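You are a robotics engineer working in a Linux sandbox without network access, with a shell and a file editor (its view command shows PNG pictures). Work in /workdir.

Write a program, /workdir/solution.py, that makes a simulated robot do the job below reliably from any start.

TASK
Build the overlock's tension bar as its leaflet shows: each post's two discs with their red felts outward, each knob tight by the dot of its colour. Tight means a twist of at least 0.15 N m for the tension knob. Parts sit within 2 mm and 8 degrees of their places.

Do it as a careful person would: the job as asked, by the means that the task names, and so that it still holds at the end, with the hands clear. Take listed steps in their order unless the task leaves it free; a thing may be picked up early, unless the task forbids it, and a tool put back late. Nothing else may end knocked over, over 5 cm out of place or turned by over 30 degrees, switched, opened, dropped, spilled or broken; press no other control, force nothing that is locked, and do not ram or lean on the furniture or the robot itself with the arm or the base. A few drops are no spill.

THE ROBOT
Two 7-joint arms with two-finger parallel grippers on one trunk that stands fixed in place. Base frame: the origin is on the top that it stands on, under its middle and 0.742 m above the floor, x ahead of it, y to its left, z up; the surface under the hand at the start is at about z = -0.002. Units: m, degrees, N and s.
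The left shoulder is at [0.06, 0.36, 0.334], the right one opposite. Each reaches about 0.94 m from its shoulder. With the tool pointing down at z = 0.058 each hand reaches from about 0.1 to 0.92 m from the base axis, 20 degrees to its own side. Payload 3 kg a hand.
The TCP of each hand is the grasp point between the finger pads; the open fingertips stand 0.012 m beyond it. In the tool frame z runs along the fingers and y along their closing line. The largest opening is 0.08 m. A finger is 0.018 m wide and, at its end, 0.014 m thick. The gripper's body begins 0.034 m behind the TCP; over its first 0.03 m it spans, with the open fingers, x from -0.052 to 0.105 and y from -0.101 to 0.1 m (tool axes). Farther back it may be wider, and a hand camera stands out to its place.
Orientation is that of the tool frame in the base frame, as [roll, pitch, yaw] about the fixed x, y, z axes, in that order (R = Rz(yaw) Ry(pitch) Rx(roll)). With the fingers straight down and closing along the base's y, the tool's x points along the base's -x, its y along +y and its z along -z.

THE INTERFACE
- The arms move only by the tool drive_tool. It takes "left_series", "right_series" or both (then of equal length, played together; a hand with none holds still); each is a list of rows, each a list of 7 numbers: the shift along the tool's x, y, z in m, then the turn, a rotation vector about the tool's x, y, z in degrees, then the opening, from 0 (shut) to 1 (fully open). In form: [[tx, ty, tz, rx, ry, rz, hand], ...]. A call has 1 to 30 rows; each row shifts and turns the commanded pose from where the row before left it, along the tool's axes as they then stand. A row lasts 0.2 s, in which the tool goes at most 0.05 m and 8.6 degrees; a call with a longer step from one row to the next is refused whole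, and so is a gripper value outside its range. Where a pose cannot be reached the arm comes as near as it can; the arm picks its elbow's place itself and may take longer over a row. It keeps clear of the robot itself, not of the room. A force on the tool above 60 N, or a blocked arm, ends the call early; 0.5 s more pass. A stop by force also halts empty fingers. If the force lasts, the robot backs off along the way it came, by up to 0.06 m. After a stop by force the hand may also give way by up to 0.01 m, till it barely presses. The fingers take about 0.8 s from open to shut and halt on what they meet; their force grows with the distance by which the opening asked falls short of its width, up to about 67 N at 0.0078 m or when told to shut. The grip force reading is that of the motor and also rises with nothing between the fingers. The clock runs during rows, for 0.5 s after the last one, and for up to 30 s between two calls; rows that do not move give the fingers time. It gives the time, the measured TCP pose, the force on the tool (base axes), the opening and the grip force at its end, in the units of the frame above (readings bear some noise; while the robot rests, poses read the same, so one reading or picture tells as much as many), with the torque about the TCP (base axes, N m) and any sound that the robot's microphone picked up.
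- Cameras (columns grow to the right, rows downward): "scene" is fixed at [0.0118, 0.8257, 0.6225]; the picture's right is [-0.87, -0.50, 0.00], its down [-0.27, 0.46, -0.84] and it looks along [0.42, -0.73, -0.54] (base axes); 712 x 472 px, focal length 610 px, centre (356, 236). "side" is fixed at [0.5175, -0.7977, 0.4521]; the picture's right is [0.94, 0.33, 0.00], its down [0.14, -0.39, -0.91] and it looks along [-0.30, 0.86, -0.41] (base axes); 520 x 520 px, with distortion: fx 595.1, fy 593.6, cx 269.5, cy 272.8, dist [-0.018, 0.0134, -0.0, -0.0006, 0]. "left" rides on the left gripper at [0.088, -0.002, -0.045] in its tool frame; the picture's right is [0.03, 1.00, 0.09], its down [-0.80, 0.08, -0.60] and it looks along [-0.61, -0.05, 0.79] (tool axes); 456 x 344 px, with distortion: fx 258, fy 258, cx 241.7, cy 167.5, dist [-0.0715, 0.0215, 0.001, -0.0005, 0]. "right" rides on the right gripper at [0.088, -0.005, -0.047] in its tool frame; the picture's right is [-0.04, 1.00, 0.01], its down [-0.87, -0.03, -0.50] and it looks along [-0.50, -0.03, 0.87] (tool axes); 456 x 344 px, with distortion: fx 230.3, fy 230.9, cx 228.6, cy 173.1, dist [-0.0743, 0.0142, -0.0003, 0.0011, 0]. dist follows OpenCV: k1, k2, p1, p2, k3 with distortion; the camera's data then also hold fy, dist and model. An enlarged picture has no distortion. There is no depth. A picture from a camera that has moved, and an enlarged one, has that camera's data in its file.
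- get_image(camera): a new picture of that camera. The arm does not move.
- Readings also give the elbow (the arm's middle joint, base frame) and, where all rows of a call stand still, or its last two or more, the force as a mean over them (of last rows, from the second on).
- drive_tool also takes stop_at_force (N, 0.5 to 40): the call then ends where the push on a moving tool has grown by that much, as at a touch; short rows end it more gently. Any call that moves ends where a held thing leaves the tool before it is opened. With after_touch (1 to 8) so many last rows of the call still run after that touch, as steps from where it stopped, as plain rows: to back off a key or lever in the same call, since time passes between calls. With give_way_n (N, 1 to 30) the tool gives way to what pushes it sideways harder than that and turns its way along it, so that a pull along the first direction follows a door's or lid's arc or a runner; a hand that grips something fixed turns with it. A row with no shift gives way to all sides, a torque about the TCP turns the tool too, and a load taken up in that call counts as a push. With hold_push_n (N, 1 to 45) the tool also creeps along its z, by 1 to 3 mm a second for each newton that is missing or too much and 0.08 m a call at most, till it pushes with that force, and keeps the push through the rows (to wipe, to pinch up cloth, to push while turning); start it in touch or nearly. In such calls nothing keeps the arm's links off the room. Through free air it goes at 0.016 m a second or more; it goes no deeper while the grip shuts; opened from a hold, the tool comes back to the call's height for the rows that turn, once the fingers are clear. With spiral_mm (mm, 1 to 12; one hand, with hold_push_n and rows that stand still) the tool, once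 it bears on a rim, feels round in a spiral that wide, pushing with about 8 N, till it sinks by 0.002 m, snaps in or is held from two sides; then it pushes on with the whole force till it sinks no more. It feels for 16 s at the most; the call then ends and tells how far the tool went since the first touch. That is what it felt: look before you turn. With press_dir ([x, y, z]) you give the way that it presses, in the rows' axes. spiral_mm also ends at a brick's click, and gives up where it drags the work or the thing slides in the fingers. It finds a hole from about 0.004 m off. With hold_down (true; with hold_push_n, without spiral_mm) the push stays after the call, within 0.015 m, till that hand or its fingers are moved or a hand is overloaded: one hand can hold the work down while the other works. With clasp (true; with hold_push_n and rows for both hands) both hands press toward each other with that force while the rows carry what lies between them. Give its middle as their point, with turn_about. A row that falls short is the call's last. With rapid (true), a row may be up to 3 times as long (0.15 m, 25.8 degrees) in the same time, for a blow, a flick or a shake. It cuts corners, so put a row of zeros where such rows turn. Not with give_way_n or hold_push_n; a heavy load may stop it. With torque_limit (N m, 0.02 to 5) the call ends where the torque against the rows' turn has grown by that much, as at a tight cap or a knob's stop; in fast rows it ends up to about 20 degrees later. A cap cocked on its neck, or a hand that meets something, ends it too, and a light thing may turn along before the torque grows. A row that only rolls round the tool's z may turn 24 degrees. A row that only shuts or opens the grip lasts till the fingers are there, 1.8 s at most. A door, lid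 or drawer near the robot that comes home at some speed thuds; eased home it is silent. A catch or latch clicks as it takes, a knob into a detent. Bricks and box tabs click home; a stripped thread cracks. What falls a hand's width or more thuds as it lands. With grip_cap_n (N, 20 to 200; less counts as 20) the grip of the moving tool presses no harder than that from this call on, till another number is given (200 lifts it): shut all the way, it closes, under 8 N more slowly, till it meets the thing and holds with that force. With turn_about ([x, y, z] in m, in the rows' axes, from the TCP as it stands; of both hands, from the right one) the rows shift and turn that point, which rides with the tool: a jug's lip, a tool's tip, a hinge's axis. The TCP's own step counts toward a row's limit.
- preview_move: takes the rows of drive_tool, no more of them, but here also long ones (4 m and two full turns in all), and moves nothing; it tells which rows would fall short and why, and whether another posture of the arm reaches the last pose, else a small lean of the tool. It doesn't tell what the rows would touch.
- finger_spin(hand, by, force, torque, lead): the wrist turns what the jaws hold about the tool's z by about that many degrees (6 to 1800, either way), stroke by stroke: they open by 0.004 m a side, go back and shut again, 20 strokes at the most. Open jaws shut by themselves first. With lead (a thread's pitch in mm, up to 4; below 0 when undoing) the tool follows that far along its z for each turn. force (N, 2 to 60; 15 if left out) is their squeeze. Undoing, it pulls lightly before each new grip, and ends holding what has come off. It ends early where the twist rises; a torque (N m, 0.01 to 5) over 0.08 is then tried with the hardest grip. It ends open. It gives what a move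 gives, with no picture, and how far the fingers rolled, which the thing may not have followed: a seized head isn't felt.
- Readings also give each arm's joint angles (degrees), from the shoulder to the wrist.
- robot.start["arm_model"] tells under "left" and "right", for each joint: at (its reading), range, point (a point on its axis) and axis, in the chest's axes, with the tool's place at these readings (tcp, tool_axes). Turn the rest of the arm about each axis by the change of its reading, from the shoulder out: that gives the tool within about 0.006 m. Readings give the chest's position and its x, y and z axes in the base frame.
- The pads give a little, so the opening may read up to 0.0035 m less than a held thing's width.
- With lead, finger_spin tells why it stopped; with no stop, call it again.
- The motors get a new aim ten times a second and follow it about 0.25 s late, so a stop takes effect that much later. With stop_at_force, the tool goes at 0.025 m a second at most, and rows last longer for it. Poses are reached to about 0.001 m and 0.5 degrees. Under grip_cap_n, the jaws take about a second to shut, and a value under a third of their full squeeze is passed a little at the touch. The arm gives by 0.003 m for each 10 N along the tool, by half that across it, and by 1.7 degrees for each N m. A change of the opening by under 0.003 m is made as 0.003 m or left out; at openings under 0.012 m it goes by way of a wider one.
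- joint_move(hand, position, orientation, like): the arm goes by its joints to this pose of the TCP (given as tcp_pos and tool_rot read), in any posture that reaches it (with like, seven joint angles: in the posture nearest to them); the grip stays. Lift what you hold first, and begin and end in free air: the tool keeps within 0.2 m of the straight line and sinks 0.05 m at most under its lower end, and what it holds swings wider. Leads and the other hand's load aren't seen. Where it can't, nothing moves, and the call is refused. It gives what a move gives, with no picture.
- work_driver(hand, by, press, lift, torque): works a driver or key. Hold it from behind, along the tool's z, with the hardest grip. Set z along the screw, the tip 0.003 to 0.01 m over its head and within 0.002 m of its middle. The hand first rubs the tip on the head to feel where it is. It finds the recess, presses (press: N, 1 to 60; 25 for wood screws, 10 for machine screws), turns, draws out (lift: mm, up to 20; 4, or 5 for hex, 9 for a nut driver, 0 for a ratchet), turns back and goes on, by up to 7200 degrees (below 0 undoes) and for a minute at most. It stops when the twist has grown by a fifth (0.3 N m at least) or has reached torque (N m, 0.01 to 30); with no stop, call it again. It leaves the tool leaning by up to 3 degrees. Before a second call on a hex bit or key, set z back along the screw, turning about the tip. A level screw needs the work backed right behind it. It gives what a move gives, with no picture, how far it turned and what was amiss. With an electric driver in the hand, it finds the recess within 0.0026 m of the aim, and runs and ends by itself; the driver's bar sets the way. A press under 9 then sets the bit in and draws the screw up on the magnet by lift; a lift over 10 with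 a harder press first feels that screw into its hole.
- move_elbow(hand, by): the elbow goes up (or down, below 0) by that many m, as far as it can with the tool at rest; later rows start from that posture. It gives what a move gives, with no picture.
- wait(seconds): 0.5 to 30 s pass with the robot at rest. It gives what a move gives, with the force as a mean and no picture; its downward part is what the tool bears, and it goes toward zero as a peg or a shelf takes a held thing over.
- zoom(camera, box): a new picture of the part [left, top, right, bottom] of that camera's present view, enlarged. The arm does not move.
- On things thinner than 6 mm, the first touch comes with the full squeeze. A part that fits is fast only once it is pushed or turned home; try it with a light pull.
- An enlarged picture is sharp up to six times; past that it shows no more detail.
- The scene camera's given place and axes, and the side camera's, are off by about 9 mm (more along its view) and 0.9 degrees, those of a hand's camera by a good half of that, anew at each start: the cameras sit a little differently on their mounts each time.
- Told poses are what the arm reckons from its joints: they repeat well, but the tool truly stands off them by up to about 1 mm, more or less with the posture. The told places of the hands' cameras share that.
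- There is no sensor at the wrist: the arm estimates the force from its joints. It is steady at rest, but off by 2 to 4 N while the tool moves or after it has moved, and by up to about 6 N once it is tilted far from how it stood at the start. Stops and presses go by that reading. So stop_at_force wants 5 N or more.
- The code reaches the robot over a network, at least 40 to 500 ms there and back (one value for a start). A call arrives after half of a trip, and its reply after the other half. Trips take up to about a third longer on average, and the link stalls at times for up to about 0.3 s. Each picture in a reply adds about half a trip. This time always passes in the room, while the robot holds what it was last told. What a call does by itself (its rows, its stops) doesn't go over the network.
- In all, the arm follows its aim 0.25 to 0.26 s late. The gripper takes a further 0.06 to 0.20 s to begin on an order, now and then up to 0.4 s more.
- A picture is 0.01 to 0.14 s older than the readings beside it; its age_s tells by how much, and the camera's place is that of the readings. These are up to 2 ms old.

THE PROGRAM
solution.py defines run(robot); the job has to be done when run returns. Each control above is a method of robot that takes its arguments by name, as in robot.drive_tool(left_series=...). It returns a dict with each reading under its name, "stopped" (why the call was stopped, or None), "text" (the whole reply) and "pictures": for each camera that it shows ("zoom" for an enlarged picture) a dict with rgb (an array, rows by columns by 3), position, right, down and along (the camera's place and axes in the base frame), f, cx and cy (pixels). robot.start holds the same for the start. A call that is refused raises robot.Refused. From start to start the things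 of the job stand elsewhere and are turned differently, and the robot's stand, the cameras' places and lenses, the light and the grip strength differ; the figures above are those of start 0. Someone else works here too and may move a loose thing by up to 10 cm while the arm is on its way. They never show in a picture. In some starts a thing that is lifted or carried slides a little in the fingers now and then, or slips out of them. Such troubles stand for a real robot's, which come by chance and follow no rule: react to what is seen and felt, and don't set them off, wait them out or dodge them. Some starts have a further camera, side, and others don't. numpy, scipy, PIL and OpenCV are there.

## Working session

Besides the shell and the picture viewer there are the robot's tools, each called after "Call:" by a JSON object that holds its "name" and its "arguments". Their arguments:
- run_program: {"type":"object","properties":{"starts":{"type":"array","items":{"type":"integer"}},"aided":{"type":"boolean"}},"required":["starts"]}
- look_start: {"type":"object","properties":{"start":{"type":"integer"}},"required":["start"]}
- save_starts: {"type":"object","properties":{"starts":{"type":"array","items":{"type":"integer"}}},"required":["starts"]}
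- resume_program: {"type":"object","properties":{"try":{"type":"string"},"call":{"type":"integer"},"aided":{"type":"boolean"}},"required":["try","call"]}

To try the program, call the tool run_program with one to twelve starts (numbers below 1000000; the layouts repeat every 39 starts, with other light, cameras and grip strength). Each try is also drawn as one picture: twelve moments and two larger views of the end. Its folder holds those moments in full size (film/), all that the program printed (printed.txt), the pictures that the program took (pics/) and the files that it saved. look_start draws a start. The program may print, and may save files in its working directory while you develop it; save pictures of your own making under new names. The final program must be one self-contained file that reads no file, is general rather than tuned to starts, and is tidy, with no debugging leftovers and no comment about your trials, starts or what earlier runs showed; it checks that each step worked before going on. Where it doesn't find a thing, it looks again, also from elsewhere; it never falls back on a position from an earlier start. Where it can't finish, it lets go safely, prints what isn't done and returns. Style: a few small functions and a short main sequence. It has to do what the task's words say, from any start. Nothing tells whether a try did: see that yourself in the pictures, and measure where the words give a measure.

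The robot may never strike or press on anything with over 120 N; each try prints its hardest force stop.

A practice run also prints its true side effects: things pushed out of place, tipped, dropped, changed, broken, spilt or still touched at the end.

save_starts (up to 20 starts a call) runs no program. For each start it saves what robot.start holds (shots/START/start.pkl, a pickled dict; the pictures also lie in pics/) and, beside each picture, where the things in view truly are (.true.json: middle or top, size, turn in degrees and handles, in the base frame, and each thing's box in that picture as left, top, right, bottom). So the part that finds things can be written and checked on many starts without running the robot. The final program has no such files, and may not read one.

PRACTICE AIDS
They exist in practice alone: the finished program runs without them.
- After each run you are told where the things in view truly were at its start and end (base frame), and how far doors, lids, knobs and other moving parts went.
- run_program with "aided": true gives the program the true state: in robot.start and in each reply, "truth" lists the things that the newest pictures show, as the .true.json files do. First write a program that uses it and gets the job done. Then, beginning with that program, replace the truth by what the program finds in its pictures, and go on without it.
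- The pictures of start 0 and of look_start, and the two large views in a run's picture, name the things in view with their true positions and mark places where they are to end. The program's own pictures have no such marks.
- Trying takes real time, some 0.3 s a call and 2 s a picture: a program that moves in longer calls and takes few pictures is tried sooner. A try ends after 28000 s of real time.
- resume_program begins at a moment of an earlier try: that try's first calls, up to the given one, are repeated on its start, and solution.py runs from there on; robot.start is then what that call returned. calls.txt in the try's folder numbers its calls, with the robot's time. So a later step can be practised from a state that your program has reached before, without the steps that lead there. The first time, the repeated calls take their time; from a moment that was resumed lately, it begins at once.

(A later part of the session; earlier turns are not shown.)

```bash
cd /workdir && sed -n 1,420p solution.py
```

```text
"""Builds the overlock's tension bar: two discs, a spring and a knob on each of its four posts."""
import itertools
from contextlib import suppress
from dataclasses import dataclass
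from functools import cached_property, lru_cache

import cv2
import numpy as np
from scipy import ndimage, optimize
from scipy.spatial.transform import Rotation

MM = 0.001
UP = np.array([0.0, 0.0, 1.0])


class Trouble(Exception):
    """A step did not work as it should."""


def require(condition, complaint):
    if not condition:
        raise Trouble(complaint)


# ---------------------------------------------------------------- geometry

def pose(rotation=np.eye(3), place=(0, 0, 0)):
    matrix = np.eye(4)
    matrix[:3, :3], matrix[:3, 3] = rotation, place
    return matrix


def turn(vector):
    """Rotation matrix of a rotation vector in degrees."""
    return Rotation.from_rotvec(np.array(vector, float), degrees=True).as_matrix()


def turn_of(rotation):
    return Rotation.from_matrix(rotation[:3, :3]).as_rotvec(degrees=True)


def apply(matrix, points):
    return np.asarray(points) @ matrix[:3, :3].T + matrix[:3, 3]


def shifted(matrix, by):
    return pose(place=by) @ matrix


def raised(matrix, height):
    return shifted(matrix, UP * max(height - matrix[2, 3], 0))


def backed(tool, height):
    """A hanging tool drawn back along its fingers till it is at least so high."""
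    return shifted(tool, tool[:3, 2] / min(tool[2, 2], -0.7) * max(height - tool[2, 3], 0))


def nudged(matrix, change):
    """A pose shifted by three lengths in mm and turned about its own origin by a rotation vector."""
    return pose(turn(change[3:]) @ matrix[:3, :3], matrix[:3, 3] + np.multiply(change[:3], MM))


def unit(vectors):
    return vectors / np.maximum(np.linalg.norm(vectors, axis=-1, keepdims=True), 1e-12)


def length(vectors):
    return np.linalg.norm(vectors, axis=-1)


def angle_between(a, b):
    return np.degrees(np.arccos(np.clip(unit(a) @ unit(b), -1, 1)))


def swing(a, b):
    """The smallest rotation that takes direction a to direction b."""
    return turn(unit(np.cross(a, b)) * angle_between(a, b))


def bearing_of(vector):
    return np.degrees(np.arctan2(vector[1], vector[0]))


def wrap(degrees, middle=0.0):
    return (degrees - middle + 180) % 360 - 180 + middle


def hanging(heading, pitch=0.0):
    """Tool axes with the fingers down; the camera looks along the heading, and pitch swings the fingers toward the camera's side."""
    return turn(UP * heading) @ np.diag([-1.0, 1.0, -1.0]) @ turn([0, pitch, 0])


inverse = np.linalg.inv


def told_pose(picture):
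    axes = np.array([picture["right"], picture["down"], picture["along"]]).T
    return pose(Rotation.from_matrix(axes).as_matrix(), picture["position"])


class View:
    """An undistorted picture of a hand's camera, with the poses of that camera and that hand."""

    def __init__(self, picture, arm):
        self.rgb, self.arm, self.gap = picture["rgb"], arm, arm.gap
        self.tool = told_pose(picture) @ inverse(arm.mount)
        self.f, self.middle = picture["f"], np.array([picture["cx"], picture["cy"]]) - 0.5

    @property
    def pose(self):
        return self.tool @ self.arm.camera

    @property
    def eye(self):
        return self.pose[:3, 3]

    @cached_property
    def logs(self):
        """Smoothed log colours, in which an edge is as strong in shade as in light."""
        return np.log(cv2.GaussianBlur(np.float32(self.rgb), (0, 0), 1.2) + 20)

    def project(self, points):
        local = (points - self.eye) @ self.pose[:3, :3]
        return local[..., :2] / np.maximum(local[..., 2:], 1e-6) * self.f + self.middle

    def rays(self, pixels):
        flat = (np.asarray(pixels) - self.middle) / self.f
        return unit(np.concatenate([flat, np.ones_like(flat[..., :1])], -1) @ self.pose[:3, :3].T)

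    def on_level(self, pixels, z):
        rays = self.rays(pixels)
        return self.eye + rays * (z - self.eye[2]) / np.minimum(rays[..., 2:], -1e-3)

    def scale(self, point):
        """Pixels per metre at a point."""
        return self.f / ((point - self.eye) @ self.pose[:3, 2])

    def shows(self, pixels, margin=2):
        return np.all((pixels >= margin) & (pixels < np.array(self.rgb.shape[1::-1]) - 1 - margin), -1)

    def sees(self, points):
        """Which points are in the picture and not behind a finger."""
        local, eye = apply(inverse(self.tool), points), apply(inverse(self.tool), self.eye)
        share = np.clip((np.array([[-9], [0], [9]]) * MM - local[:, 0]) / (eye[0] - local[:, 0]), 0, 1)
        x, y, z = np.moveaxis(local + (eye - local) * share[..., None], -1, 0) / MM
        beyond = abs(y) - self.gap / MM / 2
        hidden = (abs(x) < 9.5) & (z < 11.5) & (beyond > -0.7) & (beyond < 16.5 - np.minimum(z, 0) / 2)
        return ~hidden.any(0) & self.shows(self.project(points), 4)


def sample(image, pixels):
    """Bilinear values of an image at a two-dimensional array of pixel places."""
    return cv2.remap(image, np.float32(pixels), None, cv2.INTER_LINEAR, borderMode=cv2.BORDER_REPLICATE)


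# ---------------------------------------------------------------- one arm with its camera

FULL_GAP = 0.08
TRAVEL_HEIGHT = 0.115
NEAREST_REACH, TUCKED_REACH = 0.31, 0.28
REST_JOINTS = np.array([-28, -27, 0, 133, 0, 74, 0.0])
USUAL_JOINTS = np.array([40, -25, 0, 168, 0, 37, -45.0])
TUCKED_JOINTS = np.array([84, 13, -51, 148, -156, -27, -45.0])
FACING_JOINTS = np.array([[24, -23, 0, 158, 107, 73, roll] for roll in (0.0, -90.0)])


class Arm:
    """An arm works in its usual posture, or tucked: with the wrist turned over, to reach close to its own base."""

    def __init__(self, robot, side):
        self.robot, self.side, self.sign = robot, side, 1 if side == "left" else -1
        self.model = robot.start["arm_model"][side]
        self.base = np.add(robot.start["chest position"], self.model["point"][0]) * [1, 1, 0]
        self.read(robot.start, resync=True)
        self.opening = self.gap
        self.lens = robot.get_image(camera=side)["pictures"][side]
        self.size = np.array(self.lens["rgb"].shape[1::-1])
        self.camera = self.mount = inverse(self.pose) @ told_pose(self.lens)
        self.rest = self.tool_at(REST_JOINTS)
        self.white, self.tucked = None, False

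    def read(self, reply, resync=False):
        """Takes in a reply's readings; returns why the arm stopped, or None."""
        rotation = Rotation.from_euler("xyz", reply[f"{self.side}_tool_rot"], degrees=True).as_matrix()
        self.pose = pose(rotation, reply[f"{self.side}_tcp_pos"])
        self.gap, self.squeeze = reply[f"{self.side}_finger_gap"], reply[f"{self.side}_gripper_force"]
        self.joints, self.twist = np.array(reply[f"{self.side}_joint angles"]), reply[f"{self.side}_wrist_torque"][2]
        stopped = reply["stopped"] or ("out of reach" if "out of reach" in reply["text"] else None)
        if resync or stopped:
            self.aim = self.pose
        return stopped

    @property
    def place(self):
        return self.pose[:3, 3]

    def at(self, reach, bearing, z, heading):
        """A hanging pose; the bearing from the base, and the heading from that, count toward the arm's own side."""
        return pose(hanging((bearing + heading) * self.sign), self.base + turn(UP * bearing * self.sign) @ [reach, 0, z])

    def reach(self, tool):
        """How far the wrist is from the base's axis."""
        return length((apply(tool, [0, 0, -0.21]) - self.base)[:2])

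    def middle_heading(self, tool, tucked):
        return bearing_of(tool[:3, 3] - self.base) - (195 if tucked else 45) * self.sign

    def polar(self, tool):
        """Distance, bearing and height about the base, and the heading within the wrist's range."""
        offset = tool[:3, 3] - self.base
        heading = wrap(bearing_of(tool[:, 1]) - 90, self.middle_heading(tool, self.tucked))
        return np.array([length(offset[:2]), bearing_of(offset), offset[2], heading])

    def between(self, start, goal, step, twist):
        """Poses from start to goal: long ways swing round the base, and a hanging hand turns within the wrist's range."""
        a, b = self.polar(start), self.polar(goal)
        if max(start[2, 2], goal[2, 2]) > -0.5:
            a[3] = b[3] = 0
        way = goal[:3, 3] - start[:3, 3]
        tilt = turn_of(turn(UP * -b[3]) @ goal[:3, :3] @ start[:3, :3].T @ turn(UP * a[3]))
        arc = length((b - a)[:3] * [1, np.radians(max(a[0], b[0])), 1])
        count = int(max(arc / step, np.hypot(b[3] - a[3], length(tilt)) / twist)) + 1
        for t in np.arange(1, count + 1) / count:
            reach, bearing, z, heading = a + (b - a) * t
            place = self.base + turn(UP * bearing) @ [reach, 0, z]
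            rotation = turn(UP * heading) @ turn(tilt * t) @ turn(UP * -a[3]) @ start[:3, :3]
            yield pose(rotation, place if length(way[:2]) > 0.06 else start[:3, 3] + way * t)

    def path(self, goals, step, twist):
        poses = [self.aim]
        for goal in goals:
            poses += self.between(poses[-1], goal, step, twist)
        return poses

    def rows(self, goals, step, twist):
        poses = self.path(goals, step, twist)
        steps = [inverse(a) @ b for a, b in zip(poses, poses[1:])]
        return [np.r_[s[:3, 3], turn_of(s), np.clip(self.opening / FULL_GAP, 0, 1)].tolist() for s in steps]

    def can_reach(self, *goals):
        plans = (self.rows(goals, 0.03 * coarse, 10 * coarse) for coarse in itertools.count(1, 0.5))
        rows = next(rows for rows in plans if len(rows) <= 30)
        return "fall short" not in self.robot.preview_move(**{f"{self.side}_series": rows})["text"]

    def move(self, *goals, step=0.04, **options):
        """Moves through poses and comes to rest; returns why the arm stopped early, or None."""
        rows = self.rows([*goals, goals[-1]], step, 8)
        self.aim = goals[-1]
        for first in range(0, len(rows), 30):
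            stopped = self.read(self.robot.drive_tool(**{f"{self.side}_series": rows[first:first + 30]}, **options))
            if stopped:
                return stopped
        return None

    def go(self, *goals, **options):
        stopped = self.move(*goals, **options)
        require(not stopped, f"the {self.side} arm stopped: {stopped}")

    def descend(self, *goals):
        """Like go, but the last stretch, which leads down among the things, is slow and ends at a touch."""
        if goals[1:]:
            self.go(*goals[:-1])
        self.go(goals[-1], step=0.01, stop_at_force=15)

    def creep(self, goal, heights):
        """Feels its way down to a pose in stages, each making up for the arm's lag; returns why it stopped, or None."""
        for height in heights:
            stopped = self.move(shifted(goal, UP * height + self.aim[:3, 3] - self.place), step=(4 if height else 2) * MM, stop_at_force=8)
            if stopped:
                return stopped
        return None

    def roll(self, angles, **options):
        """Turns the hand about its own axis, by one angle a row."""
        rows = [[0, 0, 0, 0, 0, angle, self.opening / FULL_GAP] for angle in angles]
        self.read(self.robot.drive_tool(**{f"{self.side}_series": rows}, **options), resync=True)

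    def tool_at(self, joints):
        """The tool's pose at some joint angles."""
        chain = pose(place=self.robot.start["chest position"])
        for axis, point, angle in zip(self.model["axis"], self.model["point"], joints - self.model["at"]):
            rotation = turn(np.multiply(axis, angle))
            chain = chain @ pose(rotation, point - rotation @ point)
        return chain @ pose(np.transpose(self.model["tool_axes"]), self.model["tcp"])

    def swing_to(self, joints, halvings=5):
        """Turns the joints evenly to new angles; in halves where the whole way is refused, if they meet high enough."""
        tool = self.tool_at(joints)
        angles = Rotation.from_matrix(tool[:3, :3]).as_euler("xyz", degrees=True)
        try:
            reply = self.robot.joint_move(hand=self.side, position=tool[:3, 3].tolist(), orientation=angles.tolist(), like=joints.tolist())
        except self.robot.Refused:
            halfway = (joints + self.joints) / 2
            require(halvings and self.tool_at(halfway)[2, 3] > 0.1, f"the {self.side} arm cannot change its posture")
            self.swing_to(halfway, halvings - 1)
            self.swing_to(joints, halvings - 1)
            return
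        stopped = self.read(reply, resync=True)
        self.tucked = self.joints[4] < -90
        if stopped:
            require("left the tool" in stopped, f"the {self.side} arm stopped: {stopped}")
            self.swing_to(joints)

    def set_opening(self, opening):
        self.opening = opening
        self.move(self.aim)

    def zoom(self, low, high):
        box = np.clip([low, high], 0, self.size).ravel().tolist()
        return View(self.robot.zoom(camera=self.side, box=box)["pictures"]["zoom"], self)

    def overview(self):
        return self.zoom((0, 0), self.size)

    def look(self, point, radius):
        """An enlarged picture of the ball with this radius about a point."""
        local = apply(inverse(self.pose @ self.camera), point)
        depth = max(local[2], 0.3 * length(local))
        flat = local[:2] / depth
        k1, k2 = self.lens.get("dist", [0, 0])[:2]
        pixel = flat * np.polyval([k2, k1, 1], flat @ flat) * self.lens["f"] + [self.lens["cx"], self.lens["cy"]]
        half = self.size * np.clip(radius * self.lens["f"] * length(local) / depth ** 2 / self.size[1], 1 / 12, 1 / 2)
        middle = np.clip(pixel, half, self.size - half)
        return self.zoom(middle - half, middle + half)


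# ---------------------------------------------------------------- fitting outlines to pictures
# An outline is an array [point, 2, 3]: points on a thing's edges, each with a second point just along the edge.

def ring(radius, z=0.0, count=48, middle=(0, 0)):
    angles = np.linspace(0, 2 * np.pi, count, endpoint=False)[:, None] + [0, 1e-3]
    return np.stack([middle[0] + radius * np.cos(angles), middle[1] + radius * np.sin(angles), z + 0 * angles], -1)


def line(start, end, count):
    share = np.linspace(0, 1, count)[:, None, None] + [[0], [1e-3]]
    return np.multiply(start, 1 - share) + np.multiply(end, share)


def edge_pixels(view, outline):
    pixels = view.project(outline)
    return pixels[:, 0], unit(pixels[:, 1] - pixels[:, 0])[:, ::-1] * [1, -1]


@lru_cache(8)
def slopes_of(view, grain):
    """Products of a picture's slopes (across, mixed, down), at a grain of so many pixels."""
    logs = cv2.GaussianBlur(view.logs, (0, 0), 0.6 * grain) * np.float32(grain / 8)
    du, dv = cv2.Sobel(logs, -1, 1, 0), cv2.Sobel(logs, -1, 0, 1)
    return np.stack([(du * du).sum(2), (du * dv).sum(2), (dv * dv).sum(2)], -1)


def best_shift(view, outline, reach, grain):
    """The shift across the line of sight, within reach, that lays an outline best on the picture's edges."""
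    scale = view.scale(outline[:, 0].mean(0))
    steps = np.arange(-int(reach / grain), int(reach / grain) + 1) * grain
    shifts = np.stack(np.meshgrid(steps, steps), -1)
    shifts = shifts[length(shifts) <= reach]
    pixels, normals = edge_pixels(view, outline)
    places = pixels + shifts[:, None] * scale
    uu, uv, vv = np.moveaxis(sample(slopes_of(view, max(round(grain * scale, 1), 0.5)), places), -1, 0)
    across = uu * normals[:, 0] ** 2 + 2 * uv * normals[:, 0] * normals[:, 1] + vv * normals[:, 1] ** 2
    strength = np.sqrt(uu + vv)
    score = ((across / (uu + vv + 1e-9)) ** 6 * strength / (strength + 0.04) * view.shows(places)).mean(1)
    return view.pose[:3, :2] @ shifts[score.argmax()], score.max()


def nearest_edges(view, outline, reach):
    """For each point of an outline: the picture's edge within reach (pixels), the normal, and how sure it is (0 to 1)."""
    pixels, normals = edge_pixels(view, outline)
    if not len(pixels):
        return pixels, normals, np.zeros(0)
    span = np.clip(reach, 2, 60)[:, None] + 1
    steps = np.arange(-int(2 * span.max()), int(2 * span.max()) + 1) / 2
    places = pixels[:, None] + normals[:, None] * steps[:, None]
    along = (normals[:, ::-1] * [1, -1])[:, None]
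    profile = sum(sample(view.logs, places + along * k) for k in (-2, 0, 2)) / 3
    slope = length(ndimage.gaussian_filter1d(profile, 1.5, axis=1, order=1, mode="nearest")) * 2
    before, here, after = slope[:, :-2], slope[:, 1:-1], slope[:, 2:]
    sure = here ** 2 / (here ** 2 + 0.015 ** 2) * (here >= before) * (here > after) * (abs(steps[1:-1]) < span)
    pick = np.arange(len(pixels)), (sure * here ** 0.3 * np.exp(-(steps[1:-1] / span) ** 2)).argmax(1)
    fine = (after - before)[pick] / np.maximum(2 * (2 * here - before - after)[pick], 1e-9)
    found = pixels + normals * (steps[1:-1][pick[1]] + np.clip(fine, -1, 1) / 2)[:, None]
    return found, normals, sure[pick] * view.shows(found, 3)


def misses(view, outline, edges):
    """Distances in pixels from an outline's points to their edges."""
    return ((view.project(outline[:, 0]) - edges[0]) * edges[1]).sum(1)


def jacobian(function, at):
    value = function(at)
    return value, np.array([(function(at + step) - value) / 1e-3 for step in np.eye(len(at)) * 1e-3]).T


class Match:
    """A shape's outline paired with the edges near it in one view."""

    def __init__(self, shape, guess, view, reach):
        self.view = view
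        self.outline, play = shape.outline(view, guess)
        scale = view.scale(guess[:3, 3]) * MM
        self.edges = nearest_edges(view, apply(guess, self.outline), np.maximum(reach, 1.5 * play) * scale)
        self.noise = np.hypot(play * scale, 0.5)
        self.limit = np.maximum(self.noise, reach * scale / 3)

    def errors(self, guess):
        return misses(self.view, apply(guess, self.outline), self.edges)

    def weights(self, errors):
        return self.edges[2] / self.noise / np.sqrt(1 + (errors / self.limit) ** 2)

    def agreement(self, guess):
        return self.edges[2] / (1 + (self.errors(guess) / self.noise / 1.5) ** 4)


def fit(shape, guess, views, spread, change=np.zeros(6), reaches=(0.8, 0.6, 0.5, 0.4, 0.35, 0.35)):
    """The pose near a guess (spread: six sigmas, mm and degrees) that suits the views best, and how well (0 to 1)."""
```

```bash
cd /workdir && sed -n 735,1110p solution.py
```

```text
        self.arms = [Arm(robot, side) for side in ("left", "right")]
        self.bar, self.home, self.bar_shape, self.leaflets = None, None, BarShape(), None
        self.parts, self.tried, self.shunned = [], [], None
        self.held, self.gripped = None, None

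    @property
    def table(self):
        return self.bar[2, 3] - BAR_TOP

    def other(self, arm):
        return self.arms[arm is self.arms[0]]

    def on_post(self, index, height):
        return apply(self.bar, FEET[index] + UP * height)

    def attempts(self, place, arm=None):
        """How often an arm, or either, has been sent to a place during this step."""
        return sum(arm in (None, other) and length((tool[:3, 3] - place)[:2]) < 0.02 for other, tool in self.tried)

    def over_bar(self, place):
        return all(abs(apply(inverse(self.bar), place)[:2]) < BLOCK[1, :2])

    def is_loose(self, place):
        """Whether a part at this place would be neither on a post nor inside the bar."""
        sunk = self.over_bar(place) and place[2] < self.bar[2, 3] + BLOCK[1, 2]
        return length((apply(self.bar, FEET) - place)[:, :2]).min() > 16 * MM and not sunk

    def hides(self, place, arm, tool):
        """Whether the bar's block keeps a place from the camera of a hand in this pose."""
        sight = apply(inverse(self.bar), np.linspace(place, apply(tool, arm.camera[:3, 3]), 100))
        return np.all((sight > BLOCK[0]) & (sight < BLOCK[1]), 1).any()

    def obstacles(self, arm, target=None):
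        """Points on all that the hand has to keep clear of, but for what is right at a target or bears it."""
        top = [(x, y, 0) for x in np.linspace(*BLOCK[:, 0] / MM, 27) for y in np.linspace(*BLOCK[:, 1] / MM, 9)]
        if target is not None and self.over_bar(target):
            top = []
        guides = [(x + side, 25.5, z) for x in FEET[:, 0] / MM for side in (-5, 5) for z in (8, 16)]
        things = [apply(self.bar, np.array(top + guides) * MM), column(UP * self.table, 0.075, 0.12)]
        for foot, stack in zip(apply(self.bar, FEET), self.bar_shape.stacks):
            things += [column(foot, 3 * MM, POSTS[0, 2]), column(foot, 13.5 * MM, stack)]
        things += [apply(part.pose, part.shape.edges[::5, 0] * MM) for part in self.parts]
        things += [column(other.base, 0.095, 0.4) for other in self.arms] + [column(self.other(arm).base + UP * 0.17, 0.135, 0.23)]
        return np.concatenate([points for points in things if target is None or length((points - target)[:, :2]).max() > 19 * MM])

    def clearance(self, tool, opening, obstacles):
        """The hand's least distance from the obstacles, the leaflets and the table, where a board may lie; below 0 where they meet."""
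        boxes = hand_boxes(opening)
        local = apply(inverse(tool), obstacles)
        local = local[length(local[:, :2]) < 0.14, None]
        outside = np.maximum(boxes[:, 0] - local, local - boxes[:, 1])
        gaps = length(np.maximum(outside, 0)) + np.minimum(outside.max(-1), 0)
        corners = apply(tool, boxes[:, list(itertools.product((0, 1), repeat=3)), range(3)])
        normal, offset = self.leaflets
        height = corners[:4, :, 2].min() - self.table
        return min(gaps.min(initial=1), (corners @ normal).min() - offset - 3 * MM, max(height - BOARD, min(height, MM)))


def holding(held, place, heading, axis=UP):
    """The tool's pose that puts a part (held: its pose in the tool) at a place, with its axis along a direction."""
    rotation = swing(UP, axis) @ swing(hanging(heading) @ held[:3, 2], UP) @ hanging(heading)
    return pose(rotation, place - rotation @ held[:3, 3])


def strain(arm, tool):
    """How awkward a pose's distance is for an arm."""
    return np.interp(arm.reach(tool), [0.15, 0.16, 0.2, NEAREST_REACH - MM, NEAREST_REACH, 0.38, 0.62, 0.77, 0.81],
                     [50, 3.5, 2.8, 2.8, 1, 0, 0, 2.5, 50])


def awkwardness(bench, arm, tool, opening, obstacles):
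    """How badly a pose suits an arm: by its reach, its wrist's range, the room about the hand and earlier failures."""
    twist = abs(wrap(arm.polar(tool)[3] - arm.middle_heading(tool, arm.reach(tool) < NEAREST_REACH)))
    room = bench.clearance(tool, opening, obstacles) / MM
    failures = sum(other is arm and length((old - tool)[:3, 3]) < 0.02 and length(turn_of(inverse(old) @ tool)) < 35 for other, old in bench.tried)
    return (strain(arm, tool) + np.interp(twist, [0, 110, 145, 170], [0, 0.5, 2, 50])
            + np.interp(room, [-20, 0, 2, 8], [80, 8, 2.5, 0]) + 2 * failures)


def route(bench, arm, goal):
    """Way points: up, across at a height that is clear, and down to the goal."""
    if arm.tucked:
        angles = [arm.polar(tool)[1::2] * arm.sign for tool in (arm.aim, goal)]
        return [arm.at(TUCKED_REACH, bearing, TRAVEL_HEIGHT, heading - bearing) for bearing, heading in angles] + [goal]
    obstacles = bench.obstacles(arm)
    for height in np.arange(TRAVEL_HEIGHT, 0.3, 0.03):
        ways = [backed(arm.aim, height), backed(goal, height)]
        rooms = [bench.clearance(tool, arm.opening, obstacles) for tool in (ways[0], *arm.between(*ways, 0.03, 12))]
        if min(rooms) >= min(10 * MM, rooms[0] - 3 * MM, rooms[-1] - 3 * MM):
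            break
    return ways + [goal]


def straighten(bench, arm):
    """Brings an arm back to the usual posture, over the middle of the table; with the elbow up, the hand hardly sags on the way."""
    if arm.tucked:
        arm.move(route(bench, arm, arm.aim)[0])
        arm.swing_to(TUCKED_JOINTS)
    else:
        _, bearing, _, heading = arm.polar(arm.aim) * arm.sign
        arm.go(*route(bench, arm, arm.at(0.48, -55, 0.19, heading - bearing)))
        arm.read(bench.robot.move_elbow(hand=arm.side, by=0.3), resync=True)
    arm.swing_to(USUAL_JOINTS)


def untuck(bench, arm):
    """Straightens an arm that is tucked or whose elbow has strayed."""
    elbow_lean = abs(np.sin(np.radians(arm.joints[1:3])).prod())
    if max(abs(arm.joints[[2, 4]])) > 60 or elbow_lean > 0.5:
        straighten(bench, arm)


def tuck(bench, arm, tool):
    """Tucks an arm, and swings it round by its joints till it faces a pose."""
    if arm.tucked:
        arm.move(route(bench, arm, arm.aim)[0])
    else:
        straighten(bench, arm)
        arm.swing_to(TUCKED_JOINTS)
    _, bearing, _, heading = (arm.polar(tool) - arm.polar(arm.tool_at(TUCKED_JOINTS))) * arm.sign
    arm.swing_to(TUCKED_JOINTS + [-bearing, 0, 0, 0, 0, 0, np.clip(heading - bearing, -160, 160)])


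def park(bench, arm):
    if length(arm.place - arm.rest[:3, 3]) > 0.02:
        untuck(bench, arm)
        arm.go(*route(bench, arm, arm.rest))


def use(bench, arm, tool=None):
    """Sends the other arm to rest, and gives this one the posture that suits a pose."""
    park(bench, bench.other(arm))
    bench.arm = arm
    if tool is not None and arm.reach(tool) < NEAREST_REACH:
        tuck(bench, arm, tool)
    else:
        untuck(bench, arm)


def gets_to(bench, arm, tool, hover):
    """Readies an arm for a pose, and tells whether it gets there: from where it is, or else from the usual posture."""
    use(bench, arm, tool)
    above = shifted(tool, UP * hover)
    if arm.can_reach(*route(bench, arm, above), tool):
        return True
    if arm.tucked or length(arm.joints - USUAL_JOINTS) < 10:
        return False
    straighten(bench, arm)
    return arm.can_reach(*route(bench, arm, above), tool)


def approach(bench, options, opening, hover):
    """Takes the best of some options (arm, pose, extra cost) that is in reach, and readies its arm."""
    obstacles = {arm: bench.obstacles(arm, tool[:3, 3]) for arm, tool in {arm: tool for arm, tool, _ in options[::-1]}.items()}
    costs = [awkwardness(bench, arm, tool, opening, obstacles[arm]) + extra for arm, tool, extra in options]
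    for index in np.argsort(costs)[:40]:
        arm, tool, _ = options[index]
        if costs[index] < 30 and gets_to(bench, arm, tool, hover):
            bench.tried.append((arm, tool))
            return tool
    bench.tried.append(options[0][:2])
    raise Trouble("no hand can get there")


# ---------------------------------------------------------------- getting to know the work place

STRIPS = (0.08, 0.24, 0.40)
COARSE_TO_FINE = (3, 2, 1, 0.6, 0.4, 0.35)


def lookout(arm, x, y, ahead=5):
    """The tool's pose in which its camera is high over this place and looks down, and so many degrees ahead."""
    axis = arm.camera[:3, 2]
    tool = pose(hanging(0, np.degrees(np.arctan2(-axis[0], axis[2])) - ahead))
    return shifted(tool, [x, y, 0.37] - apply(tool, arm.camera[:3, 3]))


def sight_bar(bench):
    """The bar's pose as the arm in use sees it from where it is, with the views; None if it doesn't see it."""
    arm, overview = bench.arm, bench.arm.overview()
    guesses = (find_bar(overview, level) for level in (BAR_TOP, 0, 2 * BAR_TOP))
    rough = next((guess for guess in guesses if guess is not None), None)
    if rough is None:
        return None
    views = [arm.look(apply(rough, middle), 0.03) for middle in (DOTS + POSTS) / 2]
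    placed, score = fit(bench.bar_shape, rough, views, [3, 3, 3, 1, 1, 1], reaches=COARSE_TO_FINE)
    return (placed, views) if score > 0.4 else None


def seek_bar(bench):
    arm = bench.arm
    for x, y in [(0.3, 0.08), (0.25, 0), (0.33, -0.1), (0.27, 0.2)]:
        goal = lookout(arm, x, y * arm.sign)
        arm.go(*(route(bench, arm, goal) if bench.leaflets else [goal]))
        sight = sight_bar(bench)
        if sight:
            return sight
    raise Trouble("the bar is not to be seen")


def levelled(placed):
    return pose(turn(UP * bearing_of(placed[:, 0])), placed[:3, 3])


def solve_camera(arm, sights):
    """The camera's pose in the hand that makes the sights of the bar agree; the first, far one counts less."""
    marks, first = np.r_[DOTS, POSTS], levelled(sights[0][0])
    seen = [(views[0].tool, apply(inverse(views[0].pose) @ placed, marks)) for placed, views in sights]

    def errors(change):
        camera, bar = nudged(arm.mount, change[:6]), nudged(first, [*change[6:9], 0, 0, change[9]])
        gaps = np.array([apply(tool @ camera, points) - apply(bar, marks) for tool, points in seen]) / MM
        return np.r_[0.3 * gaps[0].ravel(), gaps[1:].ravel(), change[:3] / 20, change[3:6] / 1.5]

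    return nudged(arm.mount, optimize.least_squares(errors, np.zeros(10)).x[:6])


def align_with_fingers(arm):
    """Settles the camera's height and roll in the hand, which the sights of the bar leave loose."""
    views = [arm.look(apply(arm.pose, [0.009, side * (arm.gap / 2 + 0.005), 0.008]), 0.014) for side in (-1, 1)]
    tool = views[0].tool
    placed, score = best(fit(FingersShape(), shifted(tool, UP * dz * MM), views, [0.5, 0.5, 2, 0.01, 0.01, 0.01]) for dz in range(-5, 6))
    if score > 0.6:
        arm.camera = inverse(placed) @ tool @ arm.camera


def calibrate(bench):
    """Finds the bar, and from several sights of it how the camera of the arm in use truly sits and what it sees as white."""
    arm = bench.arm
    sights = [seek_bar(bench)]
    rough = sights[0][0]
    for twist in (45, 125, -35, 5, 85):
        if len(sights) < 4:
            rotation = hanging(arm.middle_heading(rough, False) + twist * arm.sign)
            arm.go(pose(rotation, rough[:3, 3] + UP * 0.16))
            sights += filter(None, [sight_bar(bench)])
    require(len(sights) > 2, "the bar is not to be seen from close by")
    placed, views = sights[-1]
    seen = inverse(views[0].pose) @ placed
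    arm.camera = solve_camera(arm, sights)
    align_with_fingers(arm)
    bench.bar = bench.home = levelled(views[0].pose @ seen)
    arm.white = np.median([colour_at(view, bench.bar @ pose(place=dot), [11], percent=65) for view, dot in zip(views, DOTS)], 0)


def look_down(bench, x, y):
    """Brings the nearer arm's camera high over a place, with the fingers out of its way; returns that arm."""
    arm = bench.arms[0 if y > 0 else 1]
    use(bench, arm)
    arm.opening = FULL_GAP
    arm.go(*route(bench, arm, lookout(arm, x, y)))
    return arm


def scan(bench, x, y, width=0.095, least=0.42):
    """Looks down from a place, and lists anew the loose parts on the strip of table that runs under it."""
    arm = look_down(bench, x, y)
    view, (normal, offset) = arm.overview(), bench.leaflets
    places = spots(view, bench.table + 0.02, [9, 13], least)
    places = places[(abs(places[:, 1] - y) < width) & (places @ normal > offset + 5 * MM)]
    places = places[length(places[:, None] - apply(bench.bar, DOTS)).min(1) > 4 * MM]
    known = bench.parts
    bench.parts = [part for part in known if abs(part.place[1] - y) > width - 0.01 or not view.sees(part.place[None])[0]]
    for place in places[:24]:
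        part = identify(arm.look(place, 0.028), view.on_level(view.project(place), bench.table + 0.014))
        if part and bench.is_loose(part.place):
            part.kind = next((twin.kind for twin in part.twins(known) if twin.kind.endswith(part.kind)), part.kind)
            twins = part.twins(bench.parts)
            bench.parts = [other for other in bench.parts if other not in twins] + [max(twins + [part], key=lambda twin: twin.score)]


def look_ahead(arm, x, ahead):
    """Views toward the leaflets, from over each strip on an arm's side."""
    views = []
    for y in STRIPS[::-1]:
        arm.go(lookout(arm, x, y * arm.sign, ahead))
        views.append(arm.overview())
    return views


def survey(bench):
    """Clears the view, and lets each arm find the bar, the leaflets and the parts on its side."""
    for arm in bench.arms:
        arm.opening = FULL_GAP
        arm.go(raised(arm.aim, arm.rest[2, 3]), arm.rest)
    views = []
    for arm in bench.arms:
        use(bench, arm)
        views += look_ahead(arm, 0.3, 35)
        calibrate(bench)
        bench.leaflets = find_leaflets(views, bench.table) or find_leaflets(views + look_ahead(arm, 0.27, 45), bench.table)
        require(bench.leaflets, "the leaflets are not to be seen")
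        for y in STRIPS:
            scan(bench, 0.3, y * arm.sign)


def find(bench, kind, shape):
    """The loose part that suits best; where none is known for sure, it looks again, first nearby and then from other places."""
    def doubt(part):
        unlike = (part.shape is not shape) + (part.kind != kind) / 3
        return unlike + bench.attempts(part.place) / 3 + np.interp(part.score, [0.6, 0.75, 1], [2, 0.125, 0])

    def candidates():
        return [part for part in bench.parts if kind.endswith(part.kind)]

    strips = sorted([*STRIPS, *np.negative(STRIPS)], key=lambda y: abs(y - bench.arm.place[1]))
    scans = [(0.3, y) for y in strips] + [(x, y * stretch, 0.2, 0.3) for x, stretch in ((0.25, 0.7), (0.35, 1.15)) for y in strips]
    for count, where in enumerate(scans):
        if any(doubt(part) < (1 if count < len(strips) else 2) for part in candidates()):
            break
        scan(bench, *where)
    require(candidates(), f"no {kind} is to be seen")
    return min(candidates(), key=doubt)


# ---------------------------------------------------------------- the steps of the job

HEADINGS = range(0, 360, 15)
PITCHES = range(-24, 37, 6)
SLACK = 8 * MM
KNOB_GRIP, KNOB_GAP = pose(hanging(0).T, [0, 0, 2 * MM]), 2 * KNOB.radius + 12 * MM
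POST_TOP = POSTS[0, 2]
DROP = 2.5 * MM
TIGHT = 0.15
TWIST_MARGINS = (0.17, 0.15, 0.12, 0.09, 0.06)


def drag(bench, spot, way, play):
    """Sets the shut fingertips on a thing whose top is at a spot or some play above it, and slides it along."""
    tools = [pose(hanging(heading, pitch), spot) @ pose(place=[-8 * MM * (pitch < 0), 0, -12 * MM])
             for heading in HEADINGS for pitch in (0, -10, -20)]
    options = [(arm, tool, 0.3 * angle_between(tool[:3, 2], -UP) + 4 * abs(tool[:3, 1] @ unit(way))) for arm in bench.arms for tool in tools]
    tool, arm = approach(bench, options, 0, 0.04), bench.arm
    arm.opening = 0
    arm.descend(*route(bench, arm, shifted(tool, UP * 0.04)))
    arm.creep(shifted(tool, UP * -3 * MM), (play + 4.5 * MM, 0))
    if arm.place[2] < tool[2, 3] + play:
        arm.move(shifted(arm.aim, UP * -3 * MM), shifted(arm.aim, way - UP * 3 * MM), step=1.5 * MM)
    arm.go(shifted(arm.aim, UP * 0.04), step=0.01)


def slide_board(bench, base):
    """Where a part lies too close to an arm's base to be taken, slides its board out a little."""
    places = np.array([part.place for part in bench.parts]).reshape(-1, 3) * [1, 1, 0]
    if length(places - base).min(initial=1) > 0.16:
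        return
    nearest = places[length(places - base).argmin()]
    way = unit(nearest - base) * min(0.17 - length(nearest - base), 0.035)
    offsets = np.mgrid[-30:31:10, -30:31:10, 0:1].reshape(3, -1).T * MM
    around = places[length(places - nearest) < 0.19].mean(0) + offsets
    spot = around[(np.minimum(length(around[:, None] - places).min(1), 0.04) - 0.3 * length(offsets)).argmax()]
    drag(bench, spot + UP * (bench.table + BOARD), way, 3.5 * MM)
    for y in STRIPS:
        scan(bench, 0.3, y * np.sign(base[1]))


def draw_out(bench, part):
    """Slides a part that the fingers can't take toward the side where the ground looks plain and nothing is in the way."""
    place, (normal, offset) = part.place, bench.leaflets
    view, ways = look_down(bench, 0.3, place[1]).look(place, 0.055), ring(1)[:, 0]
    colours = sample(view.logs, view.project(place + ways * np.arange(18, 50, 3)[:, None, None] * MM))
    unrest = ndimage.gaussian_filter1d(length(colours - np.median(colours[:4], (0, 1))).mean(0), 4, mode="wrap")
    ends = place + 0.03 * ways
    room = length((ends[:, None] - bench.obstacles(bench.arm, place))[..., :2]).min(1)
    way = ways[(unrest - 6 * np.minimum(room, 0.07) - 10 * np.minimum(ends @ normal - offset, 0.07)).argmin()]
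    height = 2 * (part.shape.radius if angle_between(part.axis, UP) > 75 else part.shape.half) + BAR_TOP * bench.over_bar(place)
    drag(bench, np.r_[place[:2], bench.table + height] + 4 * MM * way, 0.03 * way, 10 * MM if part.kind == "disc" else 4 * MM)
    scan(bench, 0.3, place[1])


def depth_for(shape):
    """How far beyond the TCP a part's middle is held, so that the fingertips stay above the pins of the boards."""
    return 3.5 * MM if shape in (FELT_UP, DOME_UP) else 19.5 * MM - shape.half
```

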